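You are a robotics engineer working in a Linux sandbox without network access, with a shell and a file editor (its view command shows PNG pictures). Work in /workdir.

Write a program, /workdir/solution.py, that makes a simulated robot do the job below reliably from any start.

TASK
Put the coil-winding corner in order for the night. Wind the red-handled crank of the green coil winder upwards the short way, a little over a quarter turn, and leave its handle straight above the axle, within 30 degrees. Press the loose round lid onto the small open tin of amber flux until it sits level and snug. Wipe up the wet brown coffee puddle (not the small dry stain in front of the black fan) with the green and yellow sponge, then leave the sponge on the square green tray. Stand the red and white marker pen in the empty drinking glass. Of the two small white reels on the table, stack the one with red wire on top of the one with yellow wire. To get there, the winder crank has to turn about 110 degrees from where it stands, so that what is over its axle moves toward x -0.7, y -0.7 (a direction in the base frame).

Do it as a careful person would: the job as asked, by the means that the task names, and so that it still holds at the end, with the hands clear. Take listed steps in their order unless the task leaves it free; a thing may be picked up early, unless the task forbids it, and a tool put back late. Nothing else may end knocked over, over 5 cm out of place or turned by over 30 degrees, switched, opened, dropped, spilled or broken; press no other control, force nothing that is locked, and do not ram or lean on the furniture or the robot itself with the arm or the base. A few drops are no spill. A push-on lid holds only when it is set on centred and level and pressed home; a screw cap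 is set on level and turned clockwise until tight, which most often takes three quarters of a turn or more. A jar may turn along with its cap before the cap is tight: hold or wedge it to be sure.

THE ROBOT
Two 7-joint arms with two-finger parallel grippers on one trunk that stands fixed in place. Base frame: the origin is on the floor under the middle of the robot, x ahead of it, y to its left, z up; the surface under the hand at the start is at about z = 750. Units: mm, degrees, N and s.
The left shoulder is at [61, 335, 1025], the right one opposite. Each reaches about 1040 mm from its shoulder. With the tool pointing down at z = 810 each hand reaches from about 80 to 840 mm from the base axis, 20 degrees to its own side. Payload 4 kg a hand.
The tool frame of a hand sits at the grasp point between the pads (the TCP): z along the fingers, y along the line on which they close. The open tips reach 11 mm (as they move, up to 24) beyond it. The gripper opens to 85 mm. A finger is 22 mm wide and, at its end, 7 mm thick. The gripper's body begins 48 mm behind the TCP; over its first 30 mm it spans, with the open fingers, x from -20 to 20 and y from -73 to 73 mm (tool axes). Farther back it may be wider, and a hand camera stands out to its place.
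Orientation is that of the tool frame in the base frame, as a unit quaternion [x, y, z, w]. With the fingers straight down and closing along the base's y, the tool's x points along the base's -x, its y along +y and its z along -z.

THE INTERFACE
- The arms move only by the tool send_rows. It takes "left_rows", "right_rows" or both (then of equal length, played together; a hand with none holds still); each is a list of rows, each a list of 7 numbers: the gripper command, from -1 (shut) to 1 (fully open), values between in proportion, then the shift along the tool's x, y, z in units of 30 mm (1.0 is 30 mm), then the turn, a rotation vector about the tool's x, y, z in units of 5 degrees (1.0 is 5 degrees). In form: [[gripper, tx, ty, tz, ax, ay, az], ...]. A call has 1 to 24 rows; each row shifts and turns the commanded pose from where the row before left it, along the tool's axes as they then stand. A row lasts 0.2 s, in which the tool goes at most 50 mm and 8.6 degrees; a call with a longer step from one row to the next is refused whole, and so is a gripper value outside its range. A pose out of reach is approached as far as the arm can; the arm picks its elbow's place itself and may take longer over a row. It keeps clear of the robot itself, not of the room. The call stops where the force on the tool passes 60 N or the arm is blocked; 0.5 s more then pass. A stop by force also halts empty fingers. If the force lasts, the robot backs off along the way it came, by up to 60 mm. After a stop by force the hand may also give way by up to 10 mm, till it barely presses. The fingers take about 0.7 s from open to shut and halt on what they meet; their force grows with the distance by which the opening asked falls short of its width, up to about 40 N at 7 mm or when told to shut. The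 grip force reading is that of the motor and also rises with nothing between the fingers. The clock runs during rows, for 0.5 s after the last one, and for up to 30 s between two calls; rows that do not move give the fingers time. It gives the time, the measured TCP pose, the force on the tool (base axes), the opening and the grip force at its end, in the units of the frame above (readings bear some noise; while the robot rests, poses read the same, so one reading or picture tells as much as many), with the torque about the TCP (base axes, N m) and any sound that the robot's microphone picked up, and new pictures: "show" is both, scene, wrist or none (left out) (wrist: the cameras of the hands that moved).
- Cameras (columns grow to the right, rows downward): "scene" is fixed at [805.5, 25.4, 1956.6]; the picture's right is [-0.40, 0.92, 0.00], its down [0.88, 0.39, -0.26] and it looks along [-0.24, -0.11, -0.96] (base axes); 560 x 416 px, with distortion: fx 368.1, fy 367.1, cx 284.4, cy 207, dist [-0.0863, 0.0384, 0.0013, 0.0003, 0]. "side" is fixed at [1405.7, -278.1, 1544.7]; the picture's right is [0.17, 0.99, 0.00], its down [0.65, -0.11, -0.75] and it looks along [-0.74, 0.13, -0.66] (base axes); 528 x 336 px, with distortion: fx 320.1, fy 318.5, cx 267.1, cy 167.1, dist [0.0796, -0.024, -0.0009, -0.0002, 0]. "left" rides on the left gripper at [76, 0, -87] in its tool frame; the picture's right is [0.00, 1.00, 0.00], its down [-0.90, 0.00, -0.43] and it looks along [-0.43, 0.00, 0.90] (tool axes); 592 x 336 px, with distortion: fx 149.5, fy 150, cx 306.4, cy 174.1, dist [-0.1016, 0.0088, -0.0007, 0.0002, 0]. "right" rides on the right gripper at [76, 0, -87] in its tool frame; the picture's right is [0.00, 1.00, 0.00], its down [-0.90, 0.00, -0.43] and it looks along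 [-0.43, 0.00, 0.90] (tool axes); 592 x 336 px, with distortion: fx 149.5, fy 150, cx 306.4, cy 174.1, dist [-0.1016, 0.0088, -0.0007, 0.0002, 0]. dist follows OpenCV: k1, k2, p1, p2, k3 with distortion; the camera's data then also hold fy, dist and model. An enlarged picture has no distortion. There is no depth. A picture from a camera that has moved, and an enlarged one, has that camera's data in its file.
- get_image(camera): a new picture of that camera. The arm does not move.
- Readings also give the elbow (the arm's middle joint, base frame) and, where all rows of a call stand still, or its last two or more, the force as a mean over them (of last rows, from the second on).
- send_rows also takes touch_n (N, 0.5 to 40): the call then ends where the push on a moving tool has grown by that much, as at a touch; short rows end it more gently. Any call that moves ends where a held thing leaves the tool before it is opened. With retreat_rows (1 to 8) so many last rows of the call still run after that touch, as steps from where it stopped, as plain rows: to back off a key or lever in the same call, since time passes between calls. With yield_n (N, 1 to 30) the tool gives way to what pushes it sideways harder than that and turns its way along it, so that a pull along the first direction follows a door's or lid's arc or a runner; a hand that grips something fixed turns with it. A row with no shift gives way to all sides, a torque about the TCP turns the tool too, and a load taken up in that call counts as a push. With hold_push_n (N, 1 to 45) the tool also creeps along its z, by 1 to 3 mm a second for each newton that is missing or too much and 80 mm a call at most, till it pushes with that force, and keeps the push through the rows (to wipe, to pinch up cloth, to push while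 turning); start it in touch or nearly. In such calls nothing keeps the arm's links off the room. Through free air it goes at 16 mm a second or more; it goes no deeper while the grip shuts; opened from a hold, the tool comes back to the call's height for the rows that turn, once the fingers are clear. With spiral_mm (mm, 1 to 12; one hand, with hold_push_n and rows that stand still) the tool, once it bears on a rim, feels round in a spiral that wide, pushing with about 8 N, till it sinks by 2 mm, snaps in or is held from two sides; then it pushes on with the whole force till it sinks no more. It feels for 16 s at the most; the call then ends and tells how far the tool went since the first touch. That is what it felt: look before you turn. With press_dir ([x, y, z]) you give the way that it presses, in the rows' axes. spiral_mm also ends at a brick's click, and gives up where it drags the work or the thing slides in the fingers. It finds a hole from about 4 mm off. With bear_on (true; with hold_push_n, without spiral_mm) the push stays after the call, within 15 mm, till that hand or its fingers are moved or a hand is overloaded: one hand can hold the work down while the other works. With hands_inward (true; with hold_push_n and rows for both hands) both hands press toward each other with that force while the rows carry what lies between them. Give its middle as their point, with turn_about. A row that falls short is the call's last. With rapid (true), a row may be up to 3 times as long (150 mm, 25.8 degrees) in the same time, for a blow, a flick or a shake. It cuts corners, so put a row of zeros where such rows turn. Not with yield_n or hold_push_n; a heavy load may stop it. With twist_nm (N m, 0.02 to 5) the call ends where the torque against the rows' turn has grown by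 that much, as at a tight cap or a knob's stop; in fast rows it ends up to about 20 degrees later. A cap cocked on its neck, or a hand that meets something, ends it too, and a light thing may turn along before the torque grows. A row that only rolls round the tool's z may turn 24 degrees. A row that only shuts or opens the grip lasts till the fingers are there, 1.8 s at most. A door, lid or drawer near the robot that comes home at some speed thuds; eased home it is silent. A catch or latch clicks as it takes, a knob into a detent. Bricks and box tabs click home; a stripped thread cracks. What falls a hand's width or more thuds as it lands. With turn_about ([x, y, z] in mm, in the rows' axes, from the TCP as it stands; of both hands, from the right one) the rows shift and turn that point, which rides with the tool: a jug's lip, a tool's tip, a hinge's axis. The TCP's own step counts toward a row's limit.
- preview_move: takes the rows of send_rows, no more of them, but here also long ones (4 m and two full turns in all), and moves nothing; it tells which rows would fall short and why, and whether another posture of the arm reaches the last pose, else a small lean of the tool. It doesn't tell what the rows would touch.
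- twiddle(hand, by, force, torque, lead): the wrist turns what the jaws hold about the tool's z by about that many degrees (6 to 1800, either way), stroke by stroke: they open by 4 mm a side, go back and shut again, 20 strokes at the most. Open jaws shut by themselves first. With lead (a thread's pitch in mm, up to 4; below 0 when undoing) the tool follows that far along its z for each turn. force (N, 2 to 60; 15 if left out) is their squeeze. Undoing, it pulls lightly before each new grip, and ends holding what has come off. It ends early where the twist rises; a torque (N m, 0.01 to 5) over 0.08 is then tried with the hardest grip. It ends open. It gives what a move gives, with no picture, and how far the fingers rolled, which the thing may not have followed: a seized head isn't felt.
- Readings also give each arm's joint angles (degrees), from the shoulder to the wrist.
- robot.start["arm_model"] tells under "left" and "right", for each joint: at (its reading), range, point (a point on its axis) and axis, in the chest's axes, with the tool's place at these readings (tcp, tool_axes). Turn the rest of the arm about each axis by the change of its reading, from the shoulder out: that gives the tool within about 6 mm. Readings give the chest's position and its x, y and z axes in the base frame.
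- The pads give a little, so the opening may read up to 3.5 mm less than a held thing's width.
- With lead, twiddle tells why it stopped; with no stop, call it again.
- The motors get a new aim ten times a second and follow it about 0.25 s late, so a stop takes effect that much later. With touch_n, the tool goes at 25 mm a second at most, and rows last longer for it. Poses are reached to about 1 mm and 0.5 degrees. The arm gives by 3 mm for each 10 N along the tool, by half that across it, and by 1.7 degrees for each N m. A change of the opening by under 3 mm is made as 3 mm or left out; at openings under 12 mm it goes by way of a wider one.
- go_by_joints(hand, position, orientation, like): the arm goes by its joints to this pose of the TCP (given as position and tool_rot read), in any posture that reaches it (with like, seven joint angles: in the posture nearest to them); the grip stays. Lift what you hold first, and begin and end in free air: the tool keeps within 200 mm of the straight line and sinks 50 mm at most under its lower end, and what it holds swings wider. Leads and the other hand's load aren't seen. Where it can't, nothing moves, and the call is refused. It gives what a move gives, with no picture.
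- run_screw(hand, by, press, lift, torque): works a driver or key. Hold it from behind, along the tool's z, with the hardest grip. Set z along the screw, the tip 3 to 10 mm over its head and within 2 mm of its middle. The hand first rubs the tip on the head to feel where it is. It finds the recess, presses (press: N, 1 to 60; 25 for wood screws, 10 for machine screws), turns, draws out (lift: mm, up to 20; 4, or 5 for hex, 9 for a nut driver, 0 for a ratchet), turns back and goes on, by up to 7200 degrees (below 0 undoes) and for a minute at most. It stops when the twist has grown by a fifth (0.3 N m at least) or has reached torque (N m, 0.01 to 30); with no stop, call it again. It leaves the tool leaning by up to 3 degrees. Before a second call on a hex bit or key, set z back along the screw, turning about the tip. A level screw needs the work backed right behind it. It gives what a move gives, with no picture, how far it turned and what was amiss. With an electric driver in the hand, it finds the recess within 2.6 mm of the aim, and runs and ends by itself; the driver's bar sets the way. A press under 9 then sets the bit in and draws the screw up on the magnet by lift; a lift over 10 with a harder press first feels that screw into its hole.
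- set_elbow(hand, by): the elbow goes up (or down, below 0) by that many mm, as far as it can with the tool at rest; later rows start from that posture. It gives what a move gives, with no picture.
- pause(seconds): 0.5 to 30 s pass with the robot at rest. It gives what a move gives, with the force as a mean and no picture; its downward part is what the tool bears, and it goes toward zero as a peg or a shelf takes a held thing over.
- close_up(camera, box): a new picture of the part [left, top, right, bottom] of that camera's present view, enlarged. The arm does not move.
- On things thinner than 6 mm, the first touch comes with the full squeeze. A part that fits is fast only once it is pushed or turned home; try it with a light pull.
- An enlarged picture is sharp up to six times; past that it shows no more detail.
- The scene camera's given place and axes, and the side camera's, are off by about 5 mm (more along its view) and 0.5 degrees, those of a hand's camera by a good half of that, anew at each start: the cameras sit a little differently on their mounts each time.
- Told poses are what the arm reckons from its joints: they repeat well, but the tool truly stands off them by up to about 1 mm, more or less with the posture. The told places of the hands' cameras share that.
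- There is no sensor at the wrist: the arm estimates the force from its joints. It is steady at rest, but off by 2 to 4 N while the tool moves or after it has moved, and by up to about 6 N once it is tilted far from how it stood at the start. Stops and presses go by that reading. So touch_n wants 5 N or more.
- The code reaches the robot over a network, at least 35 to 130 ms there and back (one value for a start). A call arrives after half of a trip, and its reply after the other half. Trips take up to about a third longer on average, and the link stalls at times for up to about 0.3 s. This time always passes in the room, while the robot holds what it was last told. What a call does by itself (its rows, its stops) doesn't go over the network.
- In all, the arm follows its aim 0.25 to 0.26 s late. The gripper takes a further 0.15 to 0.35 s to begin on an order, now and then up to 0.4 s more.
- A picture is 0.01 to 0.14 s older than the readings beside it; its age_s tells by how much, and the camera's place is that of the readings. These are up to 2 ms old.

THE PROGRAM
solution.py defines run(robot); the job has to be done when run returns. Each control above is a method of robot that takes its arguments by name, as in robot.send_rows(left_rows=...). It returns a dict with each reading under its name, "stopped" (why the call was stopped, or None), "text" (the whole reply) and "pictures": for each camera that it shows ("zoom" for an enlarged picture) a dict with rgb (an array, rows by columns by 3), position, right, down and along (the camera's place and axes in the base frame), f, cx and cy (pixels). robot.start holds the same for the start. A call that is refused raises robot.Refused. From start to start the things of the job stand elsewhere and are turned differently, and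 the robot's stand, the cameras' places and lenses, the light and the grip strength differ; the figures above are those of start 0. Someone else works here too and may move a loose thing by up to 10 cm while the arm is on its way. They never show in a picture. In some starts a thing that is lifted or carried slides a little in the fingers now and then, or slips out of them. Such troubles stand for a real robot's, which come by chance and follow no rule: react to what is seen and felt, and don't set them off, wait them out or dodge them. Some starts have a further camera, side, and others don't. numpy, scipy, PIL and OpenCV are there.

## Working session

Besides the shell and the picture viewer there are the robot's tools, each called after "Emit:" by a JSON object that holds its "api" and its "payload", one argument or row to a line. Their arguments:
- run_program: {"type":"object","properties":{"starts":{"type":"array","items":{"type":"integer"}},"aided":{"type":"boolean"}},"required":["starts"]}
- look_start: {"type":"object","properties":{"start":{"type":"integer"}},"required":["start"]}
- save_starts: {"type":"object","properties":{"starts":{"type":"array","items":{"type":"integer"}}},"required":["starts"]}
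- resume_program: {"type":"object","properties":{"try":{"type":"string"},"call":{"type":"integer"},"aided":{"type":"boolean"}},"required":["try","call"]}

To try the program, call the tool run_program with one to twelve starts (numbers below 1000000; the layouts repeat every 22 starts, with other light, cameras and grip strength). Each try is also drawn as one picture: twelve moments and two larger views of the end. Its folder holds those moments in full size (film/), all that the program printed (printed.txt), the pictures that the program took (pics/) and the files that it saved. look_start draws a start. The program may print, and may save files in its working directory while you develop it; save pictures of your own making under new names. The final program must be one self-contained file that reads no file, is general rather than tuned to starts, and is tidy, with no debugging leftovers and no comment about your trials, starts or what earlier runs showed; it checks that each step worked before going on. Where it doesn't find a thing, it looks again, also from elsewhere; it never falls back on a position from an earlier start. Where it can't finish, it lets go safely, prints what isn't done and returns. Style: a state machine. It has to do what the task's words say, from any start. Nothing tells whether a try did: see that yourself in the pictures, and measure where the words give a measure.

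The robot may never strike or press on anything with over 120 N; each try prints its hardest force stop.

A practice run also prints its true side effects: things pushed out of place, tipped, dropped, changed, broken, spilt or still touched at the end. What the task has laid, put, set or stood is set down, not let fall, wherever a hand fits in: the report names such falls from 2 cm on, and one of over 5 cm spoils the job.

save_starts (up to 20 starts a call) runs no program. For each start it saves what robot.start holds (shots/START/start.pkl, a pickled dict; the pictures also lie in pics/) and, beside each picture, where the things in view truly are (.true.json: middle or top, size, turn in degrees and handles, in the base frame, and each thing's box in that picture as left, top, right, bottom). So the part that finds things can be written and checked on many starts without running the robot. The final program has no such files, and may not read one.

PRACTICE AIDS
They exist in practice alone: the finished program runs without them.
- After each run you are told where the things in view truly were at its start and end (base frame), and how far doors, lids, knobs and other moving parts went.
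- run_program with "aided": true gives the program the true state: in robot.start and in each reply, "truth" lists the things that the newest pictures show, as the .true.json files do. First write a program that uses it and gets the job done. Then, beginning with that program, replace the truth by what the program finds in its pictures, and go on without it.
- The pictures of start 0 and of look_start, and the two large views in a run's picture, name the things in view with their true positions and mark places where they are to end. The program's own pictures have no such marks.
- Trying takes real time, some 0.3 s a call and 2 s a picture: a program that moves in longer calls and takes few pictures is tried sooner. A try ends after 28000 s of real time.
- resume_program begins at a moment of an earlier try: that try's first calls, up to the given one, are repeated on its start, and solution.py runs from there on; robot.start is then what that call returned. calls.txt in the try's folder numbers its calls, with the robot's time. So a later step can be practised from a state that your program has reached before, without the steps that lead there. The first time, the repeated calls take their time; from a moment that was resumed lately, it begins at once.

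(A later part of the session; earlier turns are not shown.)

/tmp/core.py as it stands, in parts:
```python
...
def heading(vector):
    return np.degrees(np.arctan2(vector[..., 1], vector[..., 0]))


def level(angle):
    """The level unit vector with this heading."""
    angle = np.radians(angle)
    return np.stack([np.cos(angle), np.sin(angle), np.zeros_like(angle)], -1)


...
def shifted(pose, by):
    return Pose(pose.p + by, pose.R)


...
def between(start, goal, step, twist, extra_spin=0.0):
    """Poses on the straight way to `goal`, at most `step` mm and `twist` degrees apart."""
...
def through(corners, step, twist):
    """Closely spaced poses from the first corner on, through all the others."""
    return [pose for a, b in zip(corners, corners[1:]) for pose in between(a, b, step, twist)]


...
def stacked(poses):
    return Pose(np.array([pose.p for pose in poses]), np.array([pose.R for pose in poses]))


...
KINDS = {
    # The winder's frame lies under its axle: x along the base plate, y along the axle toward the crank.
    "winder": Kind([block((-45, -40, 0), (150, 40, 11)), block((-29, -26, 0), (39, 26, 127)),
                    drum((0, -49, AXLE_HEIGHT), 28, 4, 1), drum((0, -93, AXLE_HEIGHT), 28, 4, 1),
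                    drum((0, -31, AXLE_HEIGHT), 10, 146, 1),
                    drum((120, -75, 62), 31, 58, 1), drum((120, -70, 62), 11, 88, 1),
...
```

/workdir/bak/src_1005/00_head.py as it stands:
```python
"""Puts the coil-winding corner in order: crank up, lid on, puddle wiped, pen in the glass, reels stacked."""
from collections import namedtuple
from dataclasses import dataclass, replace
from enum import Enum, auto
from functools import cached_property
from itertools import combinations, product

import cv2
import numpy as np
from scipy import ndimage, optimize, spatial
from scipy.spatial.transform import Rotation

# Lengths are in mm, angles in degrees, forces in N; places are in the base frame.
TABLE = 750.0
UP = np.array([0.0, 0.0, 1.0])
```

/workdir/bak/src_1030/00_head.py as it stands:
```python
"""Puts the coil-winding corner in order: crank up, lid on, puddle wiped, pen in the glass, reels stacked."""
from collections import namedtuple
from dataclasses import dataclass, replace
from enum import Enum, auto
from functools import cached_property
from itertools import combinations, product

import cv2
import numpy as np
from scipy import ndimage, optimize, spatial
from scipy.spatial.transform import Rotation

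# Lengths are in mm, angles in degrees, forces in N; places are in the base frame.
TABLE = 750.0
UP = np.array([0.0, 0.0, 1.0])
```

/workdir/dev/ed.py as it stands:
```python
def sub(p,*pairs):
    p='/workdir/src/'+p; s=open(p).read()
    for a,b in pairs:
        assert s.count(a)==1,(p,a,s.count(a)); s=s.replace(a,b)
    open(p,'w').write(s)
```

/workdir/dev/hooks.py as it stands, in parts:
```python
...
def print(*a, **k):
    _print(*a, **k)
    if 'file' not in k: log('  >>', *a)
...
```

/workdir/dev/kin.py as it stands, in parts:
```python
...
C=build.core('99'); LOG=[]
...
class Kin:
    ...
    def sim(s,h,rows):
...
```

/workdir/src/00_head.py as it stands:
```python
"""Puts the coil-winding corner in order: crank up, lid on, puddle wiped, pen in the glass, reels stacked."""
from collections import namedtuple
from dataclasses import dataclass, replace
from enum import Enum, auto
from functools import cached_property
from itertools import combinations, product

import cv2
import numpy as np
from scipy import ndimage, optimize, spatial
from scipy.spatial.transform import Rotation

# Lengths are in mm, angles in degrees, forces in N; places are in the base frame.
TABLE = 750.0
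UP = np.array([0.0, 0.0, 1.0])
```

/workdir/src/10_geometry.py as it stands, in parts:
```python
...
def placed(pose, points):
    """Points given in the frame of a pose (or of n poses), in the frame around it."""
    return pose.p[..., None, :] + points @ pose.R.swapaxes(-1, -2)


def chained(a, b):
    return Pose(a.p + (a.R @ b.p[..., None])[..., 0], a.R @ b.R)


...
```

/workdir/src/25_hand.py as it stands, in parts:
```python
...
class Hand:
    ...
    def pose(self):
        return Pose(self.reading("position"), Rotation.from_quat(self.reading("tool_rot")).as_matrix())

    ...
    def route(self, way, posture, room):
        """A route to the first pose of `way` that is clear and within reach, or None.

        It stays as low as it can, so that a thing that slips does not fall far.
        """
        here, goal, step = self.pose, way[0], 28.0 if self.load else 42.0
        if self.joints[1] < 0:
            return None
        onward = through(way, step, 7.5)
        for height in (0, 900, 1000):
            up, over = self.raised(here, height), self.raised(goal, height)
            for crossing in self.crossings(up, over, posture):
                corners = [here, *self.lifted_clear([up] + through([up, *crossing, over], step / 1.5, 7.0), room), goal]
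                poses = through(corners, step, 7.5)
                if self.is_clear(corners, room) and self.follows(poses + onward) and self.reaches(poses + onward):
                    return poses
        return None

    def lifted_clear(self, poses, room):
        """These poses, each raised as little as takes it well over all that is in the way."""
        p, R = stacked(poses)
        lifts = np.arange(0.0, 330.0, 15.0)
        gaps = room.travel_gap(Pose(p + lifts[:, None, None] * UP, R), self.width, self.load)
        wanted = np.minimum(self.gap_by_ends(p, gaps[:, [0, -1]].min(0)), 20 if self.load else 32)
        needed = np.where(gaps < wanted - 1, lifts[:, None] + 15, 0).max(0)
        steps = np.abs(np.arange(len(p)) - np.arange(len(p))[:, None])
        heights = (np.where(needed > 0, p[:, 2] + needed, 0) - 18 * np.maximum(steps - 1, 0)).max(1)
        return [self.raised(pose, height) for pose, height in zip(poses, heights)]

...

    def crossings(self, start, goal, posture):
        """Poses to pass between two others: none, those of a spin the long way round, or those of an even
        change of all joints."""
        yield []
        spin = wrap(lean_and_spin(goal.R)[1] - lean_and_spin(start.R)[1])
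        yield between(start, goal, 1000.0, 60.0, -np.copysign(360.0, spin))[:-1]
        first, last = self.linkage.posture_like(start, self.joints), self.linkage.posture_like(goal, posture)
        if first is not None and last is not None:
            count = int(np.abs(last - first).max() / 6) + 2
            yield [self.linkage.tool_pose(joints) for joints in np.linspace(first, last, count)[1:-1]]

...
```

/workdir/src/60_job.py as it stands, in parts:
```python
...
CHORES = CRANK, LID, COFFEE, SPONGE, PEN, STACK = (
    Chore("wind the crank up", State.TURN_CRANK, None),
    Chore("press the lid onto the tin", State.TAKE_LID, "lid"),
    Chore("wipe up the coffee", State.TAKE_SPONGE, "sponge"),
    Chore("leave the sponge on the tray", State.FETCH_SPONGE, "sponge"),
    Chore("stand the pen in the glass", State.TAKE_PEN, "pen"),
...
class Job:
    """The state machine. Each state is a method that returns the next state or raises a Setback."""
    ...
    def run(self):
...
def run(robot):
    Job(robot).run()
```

View /workdir/view/z.png

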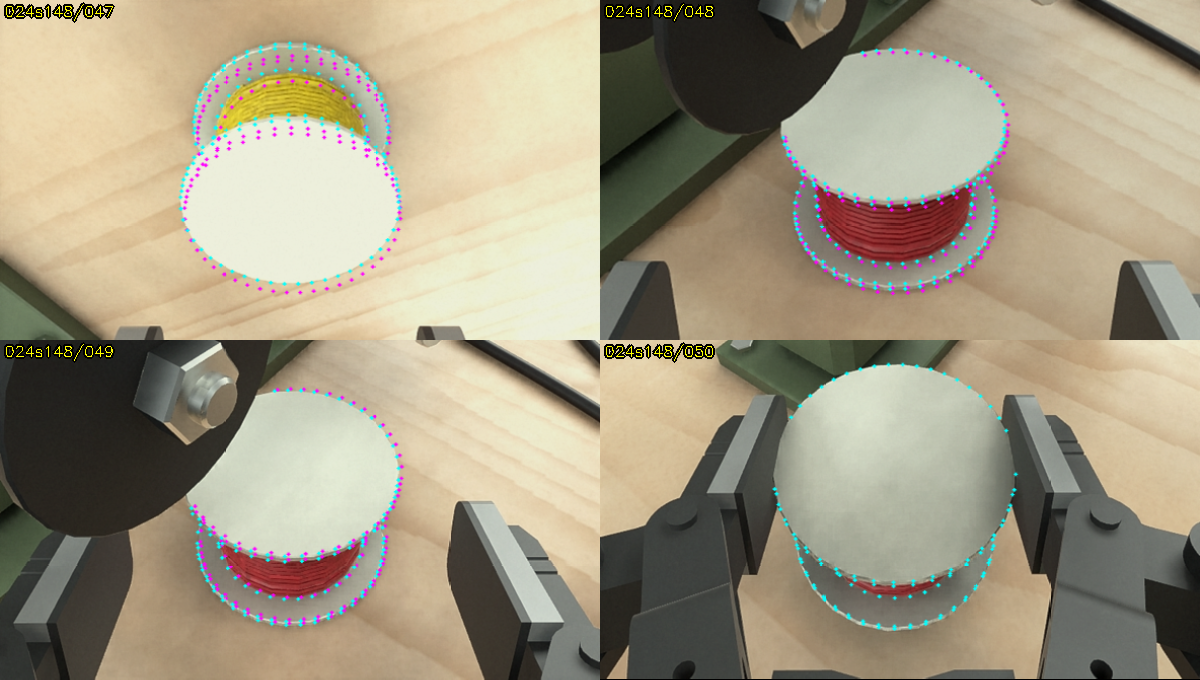

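```bash
cd /workdir/dev; cat ../src/10_geometry.py; cat > t29.py <<'EOF'
import kin, sys, numpy as np
from kin import C, Kin, LOG
old=Kin.send_rows
def sr(s,touch_n=None,**k):
    (key,rows),=k.items(); out,ok=s.sim(key[:-5],rows); L=s.job.hand.load
    if L and len(rows)>1 and not touch_n: PROF.setdefault(L.name,[]).append([round(C.placed(C.chained(P,L.pose),C.KINDS[L.name].points)[:,2].min()-750) for P,_ in out])
    return old(s,touch_n,**k)
Kin.send_rows=sr
for N in map(int,sys.argv[1:]):
    kin.N=N; PROF={}; LOG.clear(); r=Kin(N); r.job=C.Job(r)
    for ch in C.CHORES[1:4]: r.job.tries[ch]=99
    r.job.run(); print(N,[l for l in LOG if not l.startswith('<Not')])
    for n in PROF: print('   ',n,' | '.join(' '.join(map(str,p)) for p in PROF[n]))
EOF
timeout 280 python3 t29.py 1 3 8 14 > /tmp/a.txt & timeout 280 python3 t29.py 16 17 21 15 > /tmp/b.txt; wait; cat /tmp/a.txt /tmp/b.txt
```

```text
# ---------------------------------------------------------------- geometry

Pose = namedtuple("Pose", "p R")
POINTING_DOWN = np.diag([-1.0, 1.0, -1.0])


def wrap(angle):
    return (angle + 180.0) % 360.0 - 180.0


def heading(vector):
    return np.degrees(np.arctan2(vector[..., 1], vector[..., 0]))


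def level(angle):
    """The level unit vector with this heading."""
    angle = np.radians(angle)
    return np.stack([np.cos(angle), np.sin(angle), np.zeros_like(angle)], -1)


def at_height(place, z):
    return np.array([place[0], place[1], z], float)


def apart(a, b):
    """Distance over the table."""
    return float(np.hypot(a[0] - b[0], a[1] - b[1]))


def turn(axis, angle):
    """Rotation matrices about the x, y or z axis (0, 1, 2), for any array of angles."""
    angle = np.radians(angle)
    i, j = (axis + 1) % 3, (axis + 2) % 3
    matrix = np.zeros(np.shape(angle) + (3, 3))
    matrix[..., axis, axis] = 1.0
    matrix[..., i, i] = matrix[..., j, j] = np.cos(angle)
    matrix[..., j, i] = np.sin(angle)
    matrix[..., i, j] = -np.sin(angle)
    return matrix


def attitude(yaw, pitch=0.0, roll=0.0):
    """Tool attitude. The camera is on the side away from `yaw`; `pitch` points the fingers toward `yaw`."""
    return turn(2, yaw) @ turn(0, roll) @ turn(1, -np.asarray(pitch, float)) @ POINTING_DOWN


def lean_and_spin(R):
    """Splits an attitude into its lean from straight down (a rotation vector) and its spin."""
    x, y, z = R[:, 2]
    side = np.hypot(x, y)
    lean = np.array([y, -x, 0.0]) * (np.arctan2(side, -z) / max(side, 1e-9))
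    upright = Rotation.from_rotvec(-lean).as_matrix() @ R @ POINTING_DOWN
    return lean, heading(upright[:, 0])


def angle_between(a, b):
    return np.degrees(Rotation.from_matrix(a.T @ b).magnitude())


def shifted(pose, by):
    return Pose(pose.p + by, pose.R)


def drawn_back(pose, by):
    return shifted(pose, -by * pose.R[:, 2])


def between(start, goal, step, twist, extra_spin=0.0):
    """Poses on the straight way to `goal`, at most `step` mm and `twist` degrees apart."""
    (lean, spin), (goal_lean, goal_spin) = lean_and_spin(start.R), lean_and_spin(goal.R)
    spin_by = wrap(goal_spin - spin) + extra_spin
    swing = abs(spin_by) + np.degrees(np.linalg.norm(goal_lean - lean))
    count = int(np.ceil(max(np.linalg.norm(goal.p - start.p) / step, swing / twist) - 1e-6))
    return [Pose(start.p + k * (goal.p - start.p),
                 Rotation.from_rotvec(lean + k * (goal_lean - lean)).as_matrix() @ attitude(spin + k * spin_by))
            for k in np.linspace(0, 1, count + 1)[1:]]


def through(corners, step, twist):
    """Closely spaced poses from the first corner on, through all the others."""
    return [pose for a, b in zip(corners, corners[1:]) for pose in between(a, b, step, twist)]


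def placed(pose, points):
    """Points given in the frame of a pose (or of n poses), in the frame around it."""
    return pose.p[..., None, :] + points @ pose.R.swapaxes(-1, -2)


def chained(a, b):
    return Pose(a.p + (a.R @ b.p[..., None])[..., 0], a.R @ b.R)


def inverted(pose):
    R = pose.R.swapaxes(-1, -2)
    return Pose(-(R @ pose.p[..., None])[..., 0], R)


def stacked(poses):
    return Pose(np.array([pose.p for pose in poses]), np.array([pose.R for pose in poses]))


def among(poses, index):
    return Pose(poses.p[index], poses.R[index])


def standing(place, yaw=0.0, z=TABLE):
    return Pose(at_height(place, z), turn(2, yaw))
1 ['pen:r p-15 r0 c1 g30', 'red:l p20 r0 c1 g22']
    pen 12 24 | 44 60 76 92 107 111 115 120 117 115 111 109 99 80 85 91 | 96 102 108 113 118 123 128 132 136 140 143 145 147 149 150 150 150 149 148 146 144 141 138 135 | 132 129 125 122 119 116 115 129 128 127 126 126 125 124 114 117
    red reel 11 23 | 47 72 96 121 138 143 148 153 158 158 158 174 180 185 185 185 187 188 188 184 185 176 167 158 | 141 140 | 123 107 91 74 58
3 ['pen:r p-30 r0 c1 g33', 'red:l p-30 r0 c1 g42']
    pen 12 24 | 33 41 51 67 83 99 108 116 115 113 117 | 121 125 129 132 134 136 137 138 138 137 136 135 133 130 127 125 122 119 116 114 114 128 127 126 | 126 124 124 114 117
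    red reel 12 24 | 36 53 71 88 106 123 137 152 163 181 181 181 181 181 181 181 181 181 181 182 164 147 130 108 | 85 63 40 18 | 31 49 57 65 65 65 58 | 50 43 43 43 43 43 43 43
8 ['pen:r p-15 r0 c1 g20', 'red:l p-70 r0 c7 g7 F']
    pen 12 24 | 33 43 52 61 71 81 91 | 89 87 86 84 83 83 83 84 95 110 125 124 123 124 125 127 117
    red reel 7 7 7 7 7 7 7 7 7 7 16 24 | 22 20 19 18 17 16 16 16 17 17 18 19 21 22 24 26 28 30 33 35 36 38 39 39 | 40 41 42 42 42 43 43 43 43 43 42 41 40 39 38 37 37 36 36 37 37 38 39 40 | 42 44 46 49 51 55 | 55 56 56 57 57 58 58
14 ['pen:r p-15 r0 c1 g38', 'red:l p-10 r0 c1 g17']
    pen 12 24 | 38 52 70 88 106 119 118 118 116 114 | 116 119 121 124 127 131 134 138 141 145 150 154 151 148 145 141 138 134 130 126 122 118 115 112 | 113 126 126 126 127 126 125 117
    red reel 12 24 | 44 62 80 98 116 134 135 151 151 153 154 155 171 186 187 188 189 189 189 177 177 177 150 123 | 96 70 43 | 67 92 116 141 165 183 183 183 173 173 155 131 106 82 58
16 ['pen:r p-15 r0 c0 g38', '<TAKE_REEL: no hand can get at the red reel>']
    pen 12 24 | 30 35 41 46 52 57 63 68 74 79 85 91 | 89 88 86 85 85 84 84 84 96 110 126 124 123 124 125 127 117
17 ['pen:r p15 r7 c1 g16', 'red:l p40 r0 c0 g41']
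    pen 12 24 | 24 24 23 23 22 22 22 30 44 45 41 39 29 | 36 48 61 75 89 105 113 123 123 124 122 117
    red reel 12 24 | 28 32 36 40 44 48 52 57 61 65 79 97 116 134 152 170 174 178 183 183 183 173 145 117 | 102 87 73 58 | 50 43 43 43 43 43 43 43
21 ['pen:r p15 r0 c0 g33', 'red:r p50 r0 c2 g9']
    pen 12 24 | 26 28 29 30 30 30 29 28 28 27 26 26 25 25 26 27 29 31 | 32 43 55 68 81 96 112 122 121 122 121 117
    red reel 7 7 7 7 7 7 7 16 24 | 47 70 92 115 138 146 155 155 157 157 160 160 177 186 186 186 180 176 177 177 171 164 | 147 144 144 141 123 105 82 58 | 50 43 43 43 43 43 43 43
15 ['pen:r p15 r0 c0 g28', 'red:l p-30 r0 c1 g28']
    pen 12 24 | 48 71 95 111 115 112 110 99 78 65 80 85 90 95 94 93 91 | 87 84 82 81 85 97 110 125 123 122 123 125 117
    red reel 12 24 | 24 23 23 23 23 37 37 52 52 52 51 50 68 86 104 122 140 155 169 184 184 184 184 184 | 184 184 184 183 166 148 130 102 74 46 18 | 43 61 68 68 68 66 66 58
```

```bash
cd /workdir/dev; python3 - <<'EOF'
from ed import sub
sub('25_hand.py',
('''            for crossing in self.crossings(up, over, posture):
                corners = [here, *self.lifted_clear([up] + through([up, *crossing, over], step / 1.5, 7.0), room), goal]
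''','''            detours = self.detours(up, over, room) if self.load and not height else []
            for crossing in chain(detours, self.crossings(up, over, posture)):
                corners = [here, *self.lifted_clear([up, *crossing, over], room), goal]
'''),
('''    def lifted_clear(self, poses, room):
        """These poses, each raised as little as takes it well over all that is in the way."""
        p, R = stacked(poses)
''','''    def lifted_clear(self, corners, room):
        """Poses through these corners, each raised as little as takes it well over all that is in the way."""
        poses = corners[:1] + through(corners, 19.0 if self.load else 28.0, 7.0)
        p, R = stacked(poses)
'''),
('''    def crossings(self, start, goal, posture):
''','''    def detours(self, start, goal, room):
        """Poses to pass between two others that take a load round things rather than high over them; lowest first."""
        def risk(crossing):
            return sum((pose.p[2] - TABLE) ** 2 for pose in self.lifted_clear([start, *crossing, goal], room))

        line, across = [start] + between(start, goal, 20.0, 7.0), level(heading(goal.p - start.p) + 90)
        ways = [[shifted(line[len(line) * fifth // 5], aside * across) for fifth in (1, 4)]
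                for aside in (70, -70, 140, -140, 210, -210)]
        risks, straight = [risk(way) for way in ways], risk([])
        return [ways[i] for i in np.argsort(risks) if risks[i] < 0.8 * straight]

    def crossings(self, start, goal, posture):
'''))
sub('00_head.py',('import combinations, product','import chain, combinations, product'))
EOF
sed -i 's/^    for ch in C.CHORES\[1:4\].*$//' t29.py; sed -i "s/for n in PROF: print/for n in [k for k in PROF if k in('pen','red reel')]: print/" t29.py
timeout 400 python3 t29.py 1 3 18 14 > /tmp/a.txt & timeout 400 python3 t29.py 16 17 21 15 > /tmp/b.txt; wait; cat /tmp/a.txt /tmp/b.txt | cut -c1-330
```

```text
1 ['lid:l p-0 r0 c0 g33', 'spo:r p-0 r0 c1 g54', 'pen:r p-15 r0 c0 g30', 'red:l p20 r0 c0 g19']
    pen 12 24 | 41 58 73 89 105 109 113 118 115 113 109 107 97 88 85 91 | 96 102 108 113 118 123 128 132 136 140 143 145 147 149 150 150 150 149 148 146 144 141 138 135 | 132 129 125 122 119 116 115 129 128 127 126 126 125 124 114 117
    red reel 11 23 | 25 28 30 33 36 38 41 44 48 53 57 62 67 72 76 81 86 91 97 102 107 115 134 152 | 170 173 176 179 179 180 162 140 | 123 107 91 74 58
3 ['lid:r p-0 r0 c0 g40', 'spo:r p-0 r0 c0 g34', 'pen:r p-30 r0 c0 g33', 'red:l p-30 r0 c1 g42']
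    pen 12 24 | 33 41 51 67 83 99 108 116 115 113 117 | 121 125 128 131 133 133 134 133 132 131 129 127 125 122 120 117 115 112 113 127 126 126 126 127 | 126 126 117
    red reel 12 24 | 23 22 21 21 20 19 32 49 67 85 103 121 132 150 165 165 166 166 166 166 149 131 114 97 | 79 59 38 18 | 35 53 63 63 63 58 | 50 43 43 43 43 43 43 43
18 ['lid:r p-0 r0 c0 g40', 'spo:r p-0 r0 c0 g42', 'pen:r p-15 r0 c0 g30', 'red:l p-10 r0 c9 g6']
    pen 12 24 | 31 38 45 53 60 67 75 83 91 | 96 101 105 108 111 114 115 116 117 117 116 116 114 113 111 109 108 106 105 104 103 106 122 123 | 125 124 125 117
    red reel 12 24 | 24 24 25 25 26 26 26 27 27 27 28 28 30 31 33 34 36 37 39 41 42 44 44 45 | 45 45 46 46 46 47 47 47 48 48 | 65 66 68 70 70 70 58 | 50 43 43 43 43 43 43 43
14 ['lid:r p-0 r0 c0 g37', 'spo:r p12 r0 c2 g7', 'pen:r p-15 r0 c0 g38', 'red:l p-10 r0 c1 g17']
    pen 12 24 | 41 59 76 94 104 114 114 114 109 114 | 117 120 123 126 130 133 137 141 145 148 146 144 141 138 134 130 127 123 120 116 113 114 127 126 | 125 125 126 125 125 117
    red reel 12 24 | 25 25 26 26 27 28 29 29 30 31 32 33 34 35 36 36 37 38 55 55 71 72 72 72 | 57 43 | 43 44 45 45 48 50 53 55 56 57 57 58
16 ['lid:r p-0 r0 c0 g40', 'spo:r p-0 r0 c0 g52', 'pen:r p-15 r0 c0 g33', 'red:l p-70 r0 c17 g6']
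    pen 12 24 | 35 46 57 68 79 91 | 89 88 86 85 85 84 84 84 86 95 111 114 119 124 125 127 117
    red reel 7 7 7 7 7 7 7 7 7 7 16 24 | 23 22 22 21 21 21 21 21 21 21 22 22 23 24 24 25 26 27 28 30 31 33 34 36 | 38 40 43 | 46 64 66 69 69 69 58
17 ['lid:r p-0 r0 c0 g32', 'spo:r p-0 r0 c0 g54', 'pen:r p15 r7 c1 g16', 'red:l p40 r0 c0 g41']
    pen 12 24 | 24 24 23 23 22 22 22 30 44 45 41 39 29 | 36 48 61 75 89 105 113 123 123 124 122 117
    red reel 12 24 | 28 32 36 40 44 48 52 57 61 65 79 97 116 134 152 170 174 178 183 183 183 173 145 117 | 102 87 73 58 | 50 43 43 43 43 43 43 43
21 ['lid:r p-0 r0 c0 g40', 'spo:r p-0 r0 c0 g31', 'pen:r p-15 r0 c0 g30', 'red:r p50 r0 c2 g9']
    pen 12 24 | 34 46 64 81 99 109 109 109 114 | 116 119 122 125 128 131 134 138 141 145 149 151 149 146 143 140 136 132 128 125 121 118 115 112 | 113 126 126 126 127 126 125 117
    red reel 7 7 7 7 7 7 7 16 24 | 48 72 96 120 125 125 125 115 97 79 68 77 85 93 102 110 119 127 136 142 147 153 159 164 | 147 144 144 141 123 105 82 58 | 50 43 43 43 43 43 43 43
15 ['lid:r p8 r0 c1 g30', 'spo:r p24 r0 c0 g37', 'pen:r p15 r0 c0 g28', 'red:l p-30 r0 c1 g42']
    pen 12 24 | 27 30 32 35 37 41 45 50 54 58 63 68 73 79 81 83 86 88 91 | 87 84 82 81 85 97 110 125 123 122 123 125 117
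    red reel 12 24 | 24 24 23 23 23 23 23 23 22 22 22 22 21 21 21 21 21 20 20 20 20 20 19 19 | 19 19 19 19 19 18 18 18 18 18 18 18 18 18 | 43 61 68 68 68 66 66 58
```

```bash
cd /workdir; cat src/45_pictures.py src/48_looks.py
```

```text
# ---------------------------------------------------------------- pictures

# A pixel's tones are the logarithms of red over green, of blue over green and of its brightness, less the table's.
# A colour is one or more boxes of tones.
COLOURS = {
    "wood": [((-0.06, 0.12), (-0.14, 0.05), (-0.7, 0.3)), ((-0.25, 0.12), (-0.14, 0.1), (0.08, 0.45))],
    "white": [((-0.3, -0.07), (0.0, 0.3), (-0.6, 1.0))],
    "red": [((0.25, 2.0), (-0.1, 0.35), (-2.0, 0.0))],
    "yellow": [((-0.25, 0.12), (-2.0, -0.3), (-1.6, 0.2))],
    "amber": [((0.08, 0.45), (-1.4, -0.28), (-0.75, 0.0))],
    "coffee": [((0.2, 0.55), (-0.75, -0.22), (-1.4, -0.45))],
    "green": [((-1.2, -0.42), (-0.4, 0.15), (-1.7, -0.1))],
    "olive": [((-0.42, -0.17), (-0.25, 0.08), (-1.5, -0.1))],
    "black": [((-0.35, 0.1), (-0.1, 0.35), (-4.0, -1.0))],
}
COLOURS["green or yellow"] = COLOURS["green"] + COLOURS["yellow"]
COLOURS["red or yellow"] = COLOURS["red"] + COLOURS["yellow"]
COLOURS["red or white"] = COLOURS["red"] + COLOURS["white"]


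def tones_of(rgb):
    red, green, blue = np.log(rgb.astype(np.float32) + 8).transpose(2, 0, 1)
    return np.dstack([red - green, blue - green, (red + green + blue) / 3])


def table_tones(rgb):
    """The tones of the light wood in a picture."""
    tones = tones_of(rgb).reshape(-1, 3)
    wood = tones[((tones > [0.04, -0.35, 4.4]) & (tones < [0.32, -0.07, 9.0])).all(1) & (rgb.max(-1).ravel() < 254)]
    if not len(wood):
        raise Setback("the table is not in view")
    return np.median(wood[wood[:, 2] >= np.median(wood[:, 2]) - 0.1], 0)


def stitched(views):
    """One view out of several parts of the same picture. Gaps are a blue that nothing is taken for."""
    focal = views[0].focal
    corners = np.array([(corner - view.centre) * focal / view.focal for view in views for corner in (0, view.size)])
    centre, size = -corners.min(0), np.ptp(corners, axis=0).astype(int)
    tones = np.tile(np.float32([0, 1, 0]), (size[1], size[0], 1))
    for view in views:
        scale = focal / view.focal
        warp = np.column_stack([scale * np.eye(2), centre - scale * view.centre])
        cv2.warpAffine(view.tones, warp, size, tones, cv2.INTER_LINEAR, cv2.BORDER_TRANSPARENT)
    return View(tones, views[0].camera, focal, centre)


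def blurred(image, sigma):
    return cv2.GaussianBlur(image, (0, 0), sigma)


class View:
    """A picture without distortion, as tones, and the pose of the camera that took it."""

    def __init__(self, tones, camera, focal, centre):
        self.tones, self.camera, self.focal, self.centre = tones, camera, focal, np.array(centre)
        self.size = np.array(tones.shape[1::-1])
        self.maps = {}

    def pixels(self, points):
        local = (points - self.camera.p) @ self.camera.R
        return self.centre + self.focal * local[..., :2] / np.maximum(local[..., 2:], 1.0)

    def shows(self, points):
        pixels = self.pixels(points)
        return ((pixels > 1) & (pixels < self.size - 2)).all(-1)

    def pixel_size(self, place):
        return max((place - self.camera.p) @ self.camera.R[:, 2], 20.0) / self.focal

    def around(self, points):
        """The part of the view that holds these points."""
        pixels = self.pixels(points).reshape(-1, 2)
        low = np.clip(pixels.min(0), 0, self.size - 8).astype(int)
        high = np.clip(pixels.max(0), low + 8, self.size).astype(int)
        return View(self.tones[low[1]:high[1], low[0]:high[0]], self.camera, self.focal, self.centre - low)

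    def read(self, image, points):
        """What an image of this view holds at a table of points; zero outside it."""
        return cv2.remap(image, self.pixels(points).astype(np.float32), None, cv2.INTER_LINEAR)

    @cached_property
    def edges(self):
        """Thin lines along all edges, as complex numbers of a size up to one, at twice the angle of their normals."""
        smooth = blurred(self.tones * np.float32([2.0, 2.0, 1.0]), 0.9)
        slope = (cv2.Sobel(smooth, -1, 1, 0) + 1j * cv2.Sobel(smooth, -1, 0, 1)) / 8
        doubled = (slope ** 2).sum(-1)
        root = 2000 * np.sqrt(doubled)
        thin = cv2.Canny(root.real.astype(np.int16), root.imag.astype(np.int16), 16, 16, L2gradient=True) > 0
        return (thin * doubled / (np.abs(doubled) + 0.028 ** 2)).astype(np.complex64)

    def edges_within(self, sigma):
        """The edges widened to this many pixels, as an image of two channels."""
        if sigma not in self.maps:
            wide = 2.8 * sigma * blurred(np.dstack([self.edges.real, self.edges.imag]), sigma)
            self.maps[sigma] = wide / np.maximum(np.linalg.norm(wide, axis=-1, keepdims=True), 1)
        return self.maps[sigma]

    def colour(self, name, pixel_size=1.0):
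        """How well each pixel matches a colour, from 0 to 1. White may also be told apart as printed or blank."""
        if name not in self.maps:
            if name in ("printed", "blank"):
                printed = np.clip(blurred(np.abs(self.edges), 3.0 / pixel_size) / pixel_size * 14 - 0.3, 0, 1)
                whitish = np.clip(3 * blurred(self.colour("white"), 3.0 / pixel_size), 0, 1)
                self.maps[name] = whitish * printed if name == "printed" else self.colour("white") * (1 - printed)
            else:
                smooth, soft = blurred(self.tones, 0.8), np.float32([0.05, 0.05, 0.2])
                inside = [np.minimum(smooth - low, high - smooth) / soft for low, high in np.float32(COLOURS[name]).swapaxes(1, 2)]
                self.maps[name] = np.clip(np.max(np.min(inside, -1), 0) + 0.5, 0, 1)
        return self.maps[name]

    def bare_table(self):
        """The pixels in wide stretches of wood. Pale things have wood-coloured patches too, but edges enclose those."""
        square = np.ones((3, 3), np.uint8)
        wood = cv2.morphologyEx(self.colour("wood"), cv2.MORPH_CLOSE, square) > 0.6
        stretches, _ = ndimage.label(ndimage.binary_erosion(wood & (np.abs(self.edges) < 0.85), square))
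        wide = np.bincount(stretches.ravel()) * ((self.camera.p[2] - TABLE) / self.focal) ** 2 > 600
        return np.float32(wood & ndimage.binary_dilation(wide[stretches] & (stretches > 0), square, 2))


# ---------------------------------------------------------------- matching shapes to pictures

Part = namedtuple("Part", "solid colour outlined", defaults=(None, True))
AXES = np.vstack([np.eye(3), -np.eye(3)])


@dataclass
class Match:
    """A pose, the shares of the edges and faces that a view bears out there, and the share that was in sight."""
    pose: Pose
    outline: float = 0.0
    colour: float = 0.0
    share: float = 0.0

    @property
    def worth(self):
        return (2 * self.outline + self.colour) / 3


NO_MATCH = Match(None)


def spread(half, step):
    """Evenly spread places along a length, clear of its ends."""
    count = max(int(2 * half / step), 1)
    return (np.arange(count) + 0.5) * 2 * half / count - half


def edge_points(solid, eye):
    """Points on the edges of a solid and on its outline as an eye sees it, and the directions of these lines."""
    lines = []
    if solid.round:
        radius, _, half = solid.half
        out = level(spread(180, 230 / radius))
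        lines += [(radius * out + z * UP, np.cross(UP, out)) for z in {-half, half}]
        eye = (eye - solid.centre) @ solid.R
        if half > 3 and np.hypot(*eye[:2]) > radius:
            for side in level(heading(eye) + np.degrees(np.arccos(radius / np.hypot(*eye[:2]))) * np.array([-1, 1])):
                lines.append((radius * side + spread(half, 4.0)[:, None] * UP, UP))
    else:
        for along, signs in product(np.eye(3), product((-1, 1), repeat=3)):
            if along @ (signs * solid.half) > 0:
                lines.append((solid.half * signs * (1 - along) + spread(along @ solid.half, 4.0)[:, None] * along, along))
    points, directions = (np.vstack(column) for column in zip(*(np.broadcast_arrays(*line) for line in lines)))
    return solid.centre + points @ solid.R.T, directions @ solid.R.T


def face_points(solid, eye):
    """Points on those faces of a solid that are well turned toward an eye."""
    faces = []
    for axis, sign in product([2] if solid.round else range(3), (-1, 1)):
        grid = [[sign * half] if k == axis else spread(half, 7.0) for k, half in enumerate(solid.half)]
        points = np.array(list(product(*grid)))
        inside = np.hypot(*points[:, :2].T) < (solid.half[0] - 1.5 if solid.round else np.inf)
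        faces.append((points[inside], sign * np.eye(3)[axis]))
    if solid.round and solid.half[2] > 2:
        out = level(spread(180, min(400 / solid.half[0], 24)))
        faces += [(solid.half[0] * out + z * UP, out) for z in spread(solid.half[2], 7.0)]
    points, normals = (np.vstack(column) for column in zip(*(np.broadcast_arrays(*face) for face in faces)))
    rays = (eye - solid.centre) @ solid.R - points
    return solid.centre + points[(rays * normals).sum(1) > 0.4 * np.linalg.norm(rays, axis=1)] @ solid.R.T


class Sketch:
    """What an eye sees of a shape in about this pose: points on its edges and on its faces, in the shape's frame.

    `in_sight` tells which points of the room nothing else hides.
    """

    def __init__(self, parts, pose, eye, in_sight=None):
        eye = (eye - pose.p) @ pose.R
        bodies = [part.solid for part in parts if part.solid.half.min() > 0.4]
        counts = []

        def seen(points):
            facing = ~hidden_by(bodies, eye, points, -0.3)
            free = facing & in_sight(placed(pose, points)) if in_sight else facing
            counts.append((free.sum(), facing.sum()))
            return free

        points, directions = (np.vstack(column) for column in zip(*(edge_points(part.solid, eye) for part in parts if part.outlined)))
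        keep = seen(points)
        self.edges, self.directions = points[keep], directions[keep]
        self.share = counts[0][0] / max(counts[0][1], 1)
        self.faces = []
        for solid, colour, _ in parts:
            points = face_points(solid, eye) if colour else []
            if len(points) and (keep := seen(points)).any():
                self.faces.append((colour, points[keep]))

    def thinned(self, count):
        """Keeps about so many of the points on the edges, and as many of those on the faces."""
        step = len(self.edges) // count + 1
        self.edges, self.directions = self.edges[::step], self.directions[::step]
        step = sum(len(points) for _, points in self.faces) // count + 1
        self.faces = [(colour, points[::step]) for colour, points in self.faces]
        return self

    def scores(self, view, poses, blur):
        """For each of n poses, the share of the edges that the view shows, and that of the faces in their colours."""
        pixel_size = view.pixel_size(poses.p.mean(0))
        points = placed(poses, self.edges)
        way = view.pixels(placed(poses, self.edges + self.directions)) - view.pixels(points)
        x, y = way[..., 0], way[..., 1]
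        found = view.read(view.edges_within(max(round(float(blur / pixel_size), 1), 0.9)), points)
        outline = (found[..., 0] * (y * y - x * x) - found[..., 1] * 2 * x * y) / (x * x + y * y + 1e-6)
        colours = [view.read(view.colour(name, pixel_size), placed(poses, spots)) for name, spots in self.faces]
        return outline.mean(1), np.hstack(colours).mean(1) if colours else outline.mean(1)


def outline_points(parts):
    return np.vstack([solid_points(part.solid) for part in parts])


def fit(view, parts, start, spans, in_sight=None, pivot=None):
    """Moves a shape from a start to where it best matches the view.

    `spans` tell how far it may be off along and about the axes of `pivot`, by default those of the room.
    """
    pivot = pivot or Pose(start.p, np.eye(3))
    spans, carried = np.array(spans, float), chained(inverted(pivot), start)
    corners = outline_points(parts)
    play = max(spans[:3].max(), np.radians(spans[3:].max()) * np.linalg.norm(corners, axis=1).max())
    view = view.around((placed(start, corners)[:, None] + (1.5 * play + 8) * AXES))

    def poses(moves):
        return chained(pivot, chained(Pose(moves[..., :3], Rotation.from_rotvec(moves[..., 3:], degrees=True).as_matrix()), carried))

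    random, count = np.random.default_rng(0), 70 * np.count_nonzero(spans)
    move, scatter = np.zeros(6), np.diag((0.6 * spans) ** 2)
    for stage, blur in enumerate(np.geomspace(max(0.25 * play, 0.5), 0.45, 9)):
        if stage % 4 == 0:
            sketch = Sketch(parts, poses(move), view.camera.p, lambda points: view.shows(points) & (in_sight(points) if in_sight else True))
            if len(sketch.edges) < 8:
                return NO_MATCH
        moves = random.multivariate_normal(move, scatter, count, method="eigh")
        outline, colour = sketch.scores(view, poses(moves), blur)
        worth = outline + 0.5 * colour - 0.02 * ((moves / (spans + 1e-6)) ** 2).sum(1)
        best = moves[worth.argsort()[-count // 10:]]
        move, scatter = best.mean(0), 1.7 * np.cov(best.T) + 0.05 * scatter
    (outline,), (colour,) = sketch.scores(view, poses(move[None]), 0.7)
    return Match(poses(move), outline, colour, sketch.share)


def best_fit(view, parts, starts, spans, in_sight, pivot=None):
    """The best of the fits from those starts that match best as they stand."""
    def promise(start):
        sketch = Sketch(parts, start, view.camera.p, lambda points: view.shows(points) & in_sight(points))
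        return sum(sketch.scores(view, stacked([start]), 4.0))[0] if len(sketch.edges) >= 8 else 0.0

    matches = [fit(view, parts, start, spans, in_sight, pivot) for start in sorted(starts, key=promise)[-6:]]
    return max(matches, key=lambda match: match.worth * (match.share > 0.25))


def disc(radius, z):
    return drum((0, 0, z), radius, 0)


def pad_look(opening):
    """The two finger pads, in the tool frame."""
    tip = fingertip(opening)
    return [Part(block((-10, y, tip - 37), (11.4, y + 6.5, tip))) for y in (-opening / 2 - 6.5, opening / 2)]


REEL_LOOK = [Part(drum((0, 0, 1.2), 29, 2.4)), Part(drum((0, 0, 34.8), 29, 2.4)), Part(drum((0, 0, 18), 22.5, 31), "red or yellow"),
             Part(disc(29, 36.05), "blank", False), Part(disc(29, -0.05), "blank", False)]
WIRE = (22.7 * level(np.arange(0.0, 360.0, 8.0)) + np.arange(5.0, 32.0, 2.0)[:, None, None] * UP).reshape(-1, 3)
# How the things look, in the frames of KINDS. Those that others may be mistaken for come first.
LOOKS = {
    "winder": [Part(block((-45, -40, 0), (150, 40, 10)), "olive"), Part(block((-26, -23, 10), (36, 23, 122)), "olive"),
               Part(drum((0, -49, AXLE_HEIGHT), 27.5, 3, 1), "black"), Part(drum((0, -93, AXLE_HEIGHT), 27.5, 3, 1), "black"),
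               Part(drum((120, -75, 62), 30, 56, 1), None, False)],
    "tray": [Part(block((-50, -50, 0), (50, 50, 2)), "green", False)] + [
        Part(solid_at(Pose(np.zeros(3), turn(2, yaw)), block((48, -50, 0), (50, 50, 20))), "green") for yaw in (0, 90, 180, 270)],
    "sponge": [Part(block((-46.5, -31.5, 0), (46.5, 31.5, 32)), "green or yellow")],
    "tin": [Part(drum((0, 0, 11), 27, 22)), Part(disc(25.2, 22.05)), Part(disc(18, 22.05), "amber", False)],
    "lid": [Part(drum((0, 0, 4.3), 28.6, 8.6)), Part(disc(24.1, 9)), Part(disc(16, 9), "printed", False)],
    "pen": [Part(drum((0, 0, PEN_RADIUS), 8.4, PEN_LENGTH, 0))] + [
        Part(drum((x, 0, PEN_RADIUS), 8.4, length, 0), colour, False)
        for x, length, colour in ((-64, 7, "red"), (-38, 42, "red or white"), (0, 30, "white"), (38, 42, "red or white"), (64, 7, "red"))],
    "glass": [Part(disc(39.6, 92)), Part(disc(37.8, 92))],
    "red reel": REEL_LOOK,
    "yellow reel": REEL_LOOK,
}
# The fingers pinch the sponge's sides in, so only its ends keep their shape.
HELD_LOOKS = LOOKS | {"sponge": [Part(block((-46.5, -23, 0), (46.5, 23, 32)), "green or yellow", False)] + [
    Part(block((x, -21, z), (x, 21, z))) for x in (-46.5, 46.5) for z in (0, 24, 32)]}


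def resting_poses(name):
    """The ways in which a thing may rest on the table, with its middle over the origin."""
    step = 9 if name in ("winder", "pen") else 15
    poses = [Pose(np.zeros(3), turn(2, yaw)) for yaw in range(0, 360 // len(KINDS[name].alike), step)]
    if name in REELS:
        poses += [chained(Pose(np.zeros(3), turn(2, yaw)), ON_ITS_SIDE) for yaw in range(0, 180, 15)]
    return poses


def tumbled_poses(name, pose, eye):
    """Poses that look much like this flat one from an eye: leaning on something, or lying on top of it."""
    kind, middle = KINDS[name], middle_of(name, pose)
    leans = [(lean * level(side), 0) for lean in (12, 24, 36) for side in range(0, 360, 45)]
    poses = []
    for lean, height in leans + [(np.zeros(3), height) for height in (10, 20, 32, 45, 60, 75, 92)]:
        R = Rotation.from_rotvec(lean, degrees=True).as_matrix() @ pose.R
        z = TABLE + height - ((kind.points - kind.middle) @ R[2]).min()
        poses.append(Pose(middle + (eye - middle) * (z - middle[2]) / (eye[2] - middle[2]) - R @ kind.middle, R))
    return poses


def search(view, name, spots, allowed, in_sight):
    """Matches for a thing on the table, at the allowed spots of a grid, the best first."""
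    parts, candidates = LOOKS[name], []
    allowed = allowed & view.shows(spots)
    if not allowed.any():
        return []
    view = view.around(spots[allowed][:, None] + 110 * AXES)
    pixel_size = view.pixel_size(spots[allowed].mean(0))
    for rest in resting_poses(name):
        sketch = Sketch(parts, rest, 3000 * UP).thinned(50)
        likely = allowed.copy()
        for colour in dict(sketch.faces):
            middles = [placed(rest, points).mean(0) for other, points in sketch.faces if other == colour]
            shown = np.max([view.read(view.colour(colour, pixel_size), spots + middle) for middle in middles], 0)
            likely &= ndimage.maximum_filter(shown, 3) > 0.5
        places = spots[likely]
        if len(places):
            outline, colour = sketch.scores(view, shifted(rest, places), 4.5)
            worth = outline + colour
            for _ in range(4):
                best = worth.argmax()
                candidates.append((worth[best], places[best], rest))
                worth[np.linalg.norm(places - places[best], axis=1) < 35] = -1.0
    matches, tried = [], []
    for _, place, rest in sorted(candidates, key=lambda candidate: -candidate[0]):
        if len(tried) < 7 and not any(apart(place, other) < 30 and rest.p[2] == height for other, height in tried):
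            tried.append((place, rest.p[2]))
            matches.append(fit(view, parts, shifted(rest, place), (10, 10, 0, 0, 0, 12), in_sight))
    return sorted((match for match in matches if match.share > 0.33), key=lambda match: -match.worth)


def find_puddle(view, spots, allowed):
    """The spots of a grid that lie in the largest smooth patch of coffee, if it is large enough for a puddle."""
    patches, count = ndimage.label(allowed & (view.read(view.colour("coffee"), spots) > 0.5))
    sizes = np.bincount(patches.ravel()) * np.linalg.norm(spots[0, 1] - spots[0, 0]) ** 2
    tones, best, best_worth = view.read(view.tones, spots), spots[:0, 0], 0.0
    for patch in np.flatnonzero(sizes[1:] > 2400) + 1:
        inside = patches == patch
        _, blue, brightness = tones[ndimage.binary_fill_holes(inside)].T
        worth = sizes[patch] / (0.05 + np.ptp(np.percentile(brightness, [15, 70])))
        if np.median(blue) < -0.33 and worth > best_worth:
            best, best_worth = spots[inside], worth
    return best


def shows_long_edges(view, pose, in_sight):
    """Whether both long edges of the sponge's top show. The bare tray has edges for all of its sides but one."""
    sketches = [Sketch([Part(block((-40, y, 32), (40, y, 32)))], pose, view.camera.p, in_sight) for y in (-31.5, 31.5)]
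    return all(sketch.scores(view, stacked([pose]), 1.5)[0] > 0.4 for sketch in sketches if len(sketch.edges) > 4)


def redness(view, pose, in_sight):
    """The share of a reel's wire that shows red, less the share that shows yellow."""
    points = placed(pose, WIRE)
    seen = in_sight(points) & ~hidden_by([solid_at(pose, part.solid) for part in REEL_LOOK], view.camera.p, points)
    return np.mean(seen * (view.read(view.colour("red"), points[None]) - view.read(view.colour("yellow"), points[None])))


def handle_look(crank):
    return [Part(drum(handle_place(crank), 8.8, 57, 1), "red")]


def find_crank(view, winder, expected):
    """The angle at which the view shows the crank's handle, or None."""
    angles = np.arange(-180.0, 180.0, 1.5)
    poses = chained(winder, Pose(np.array([handle_place(angle) for angle in angles]) - handle_place(expected), np.eye(3)))
    outline, colour = Sketch(handle_look(expected), winder, view.camera.p).scores(view, poses, 1.2)
    worth = (outline + colour) / 2
    best = (worth - np.abs(wrap(angles - expected)) / 600).argmax()
    return angles[best] if worth[best] > 0.45 else None
```

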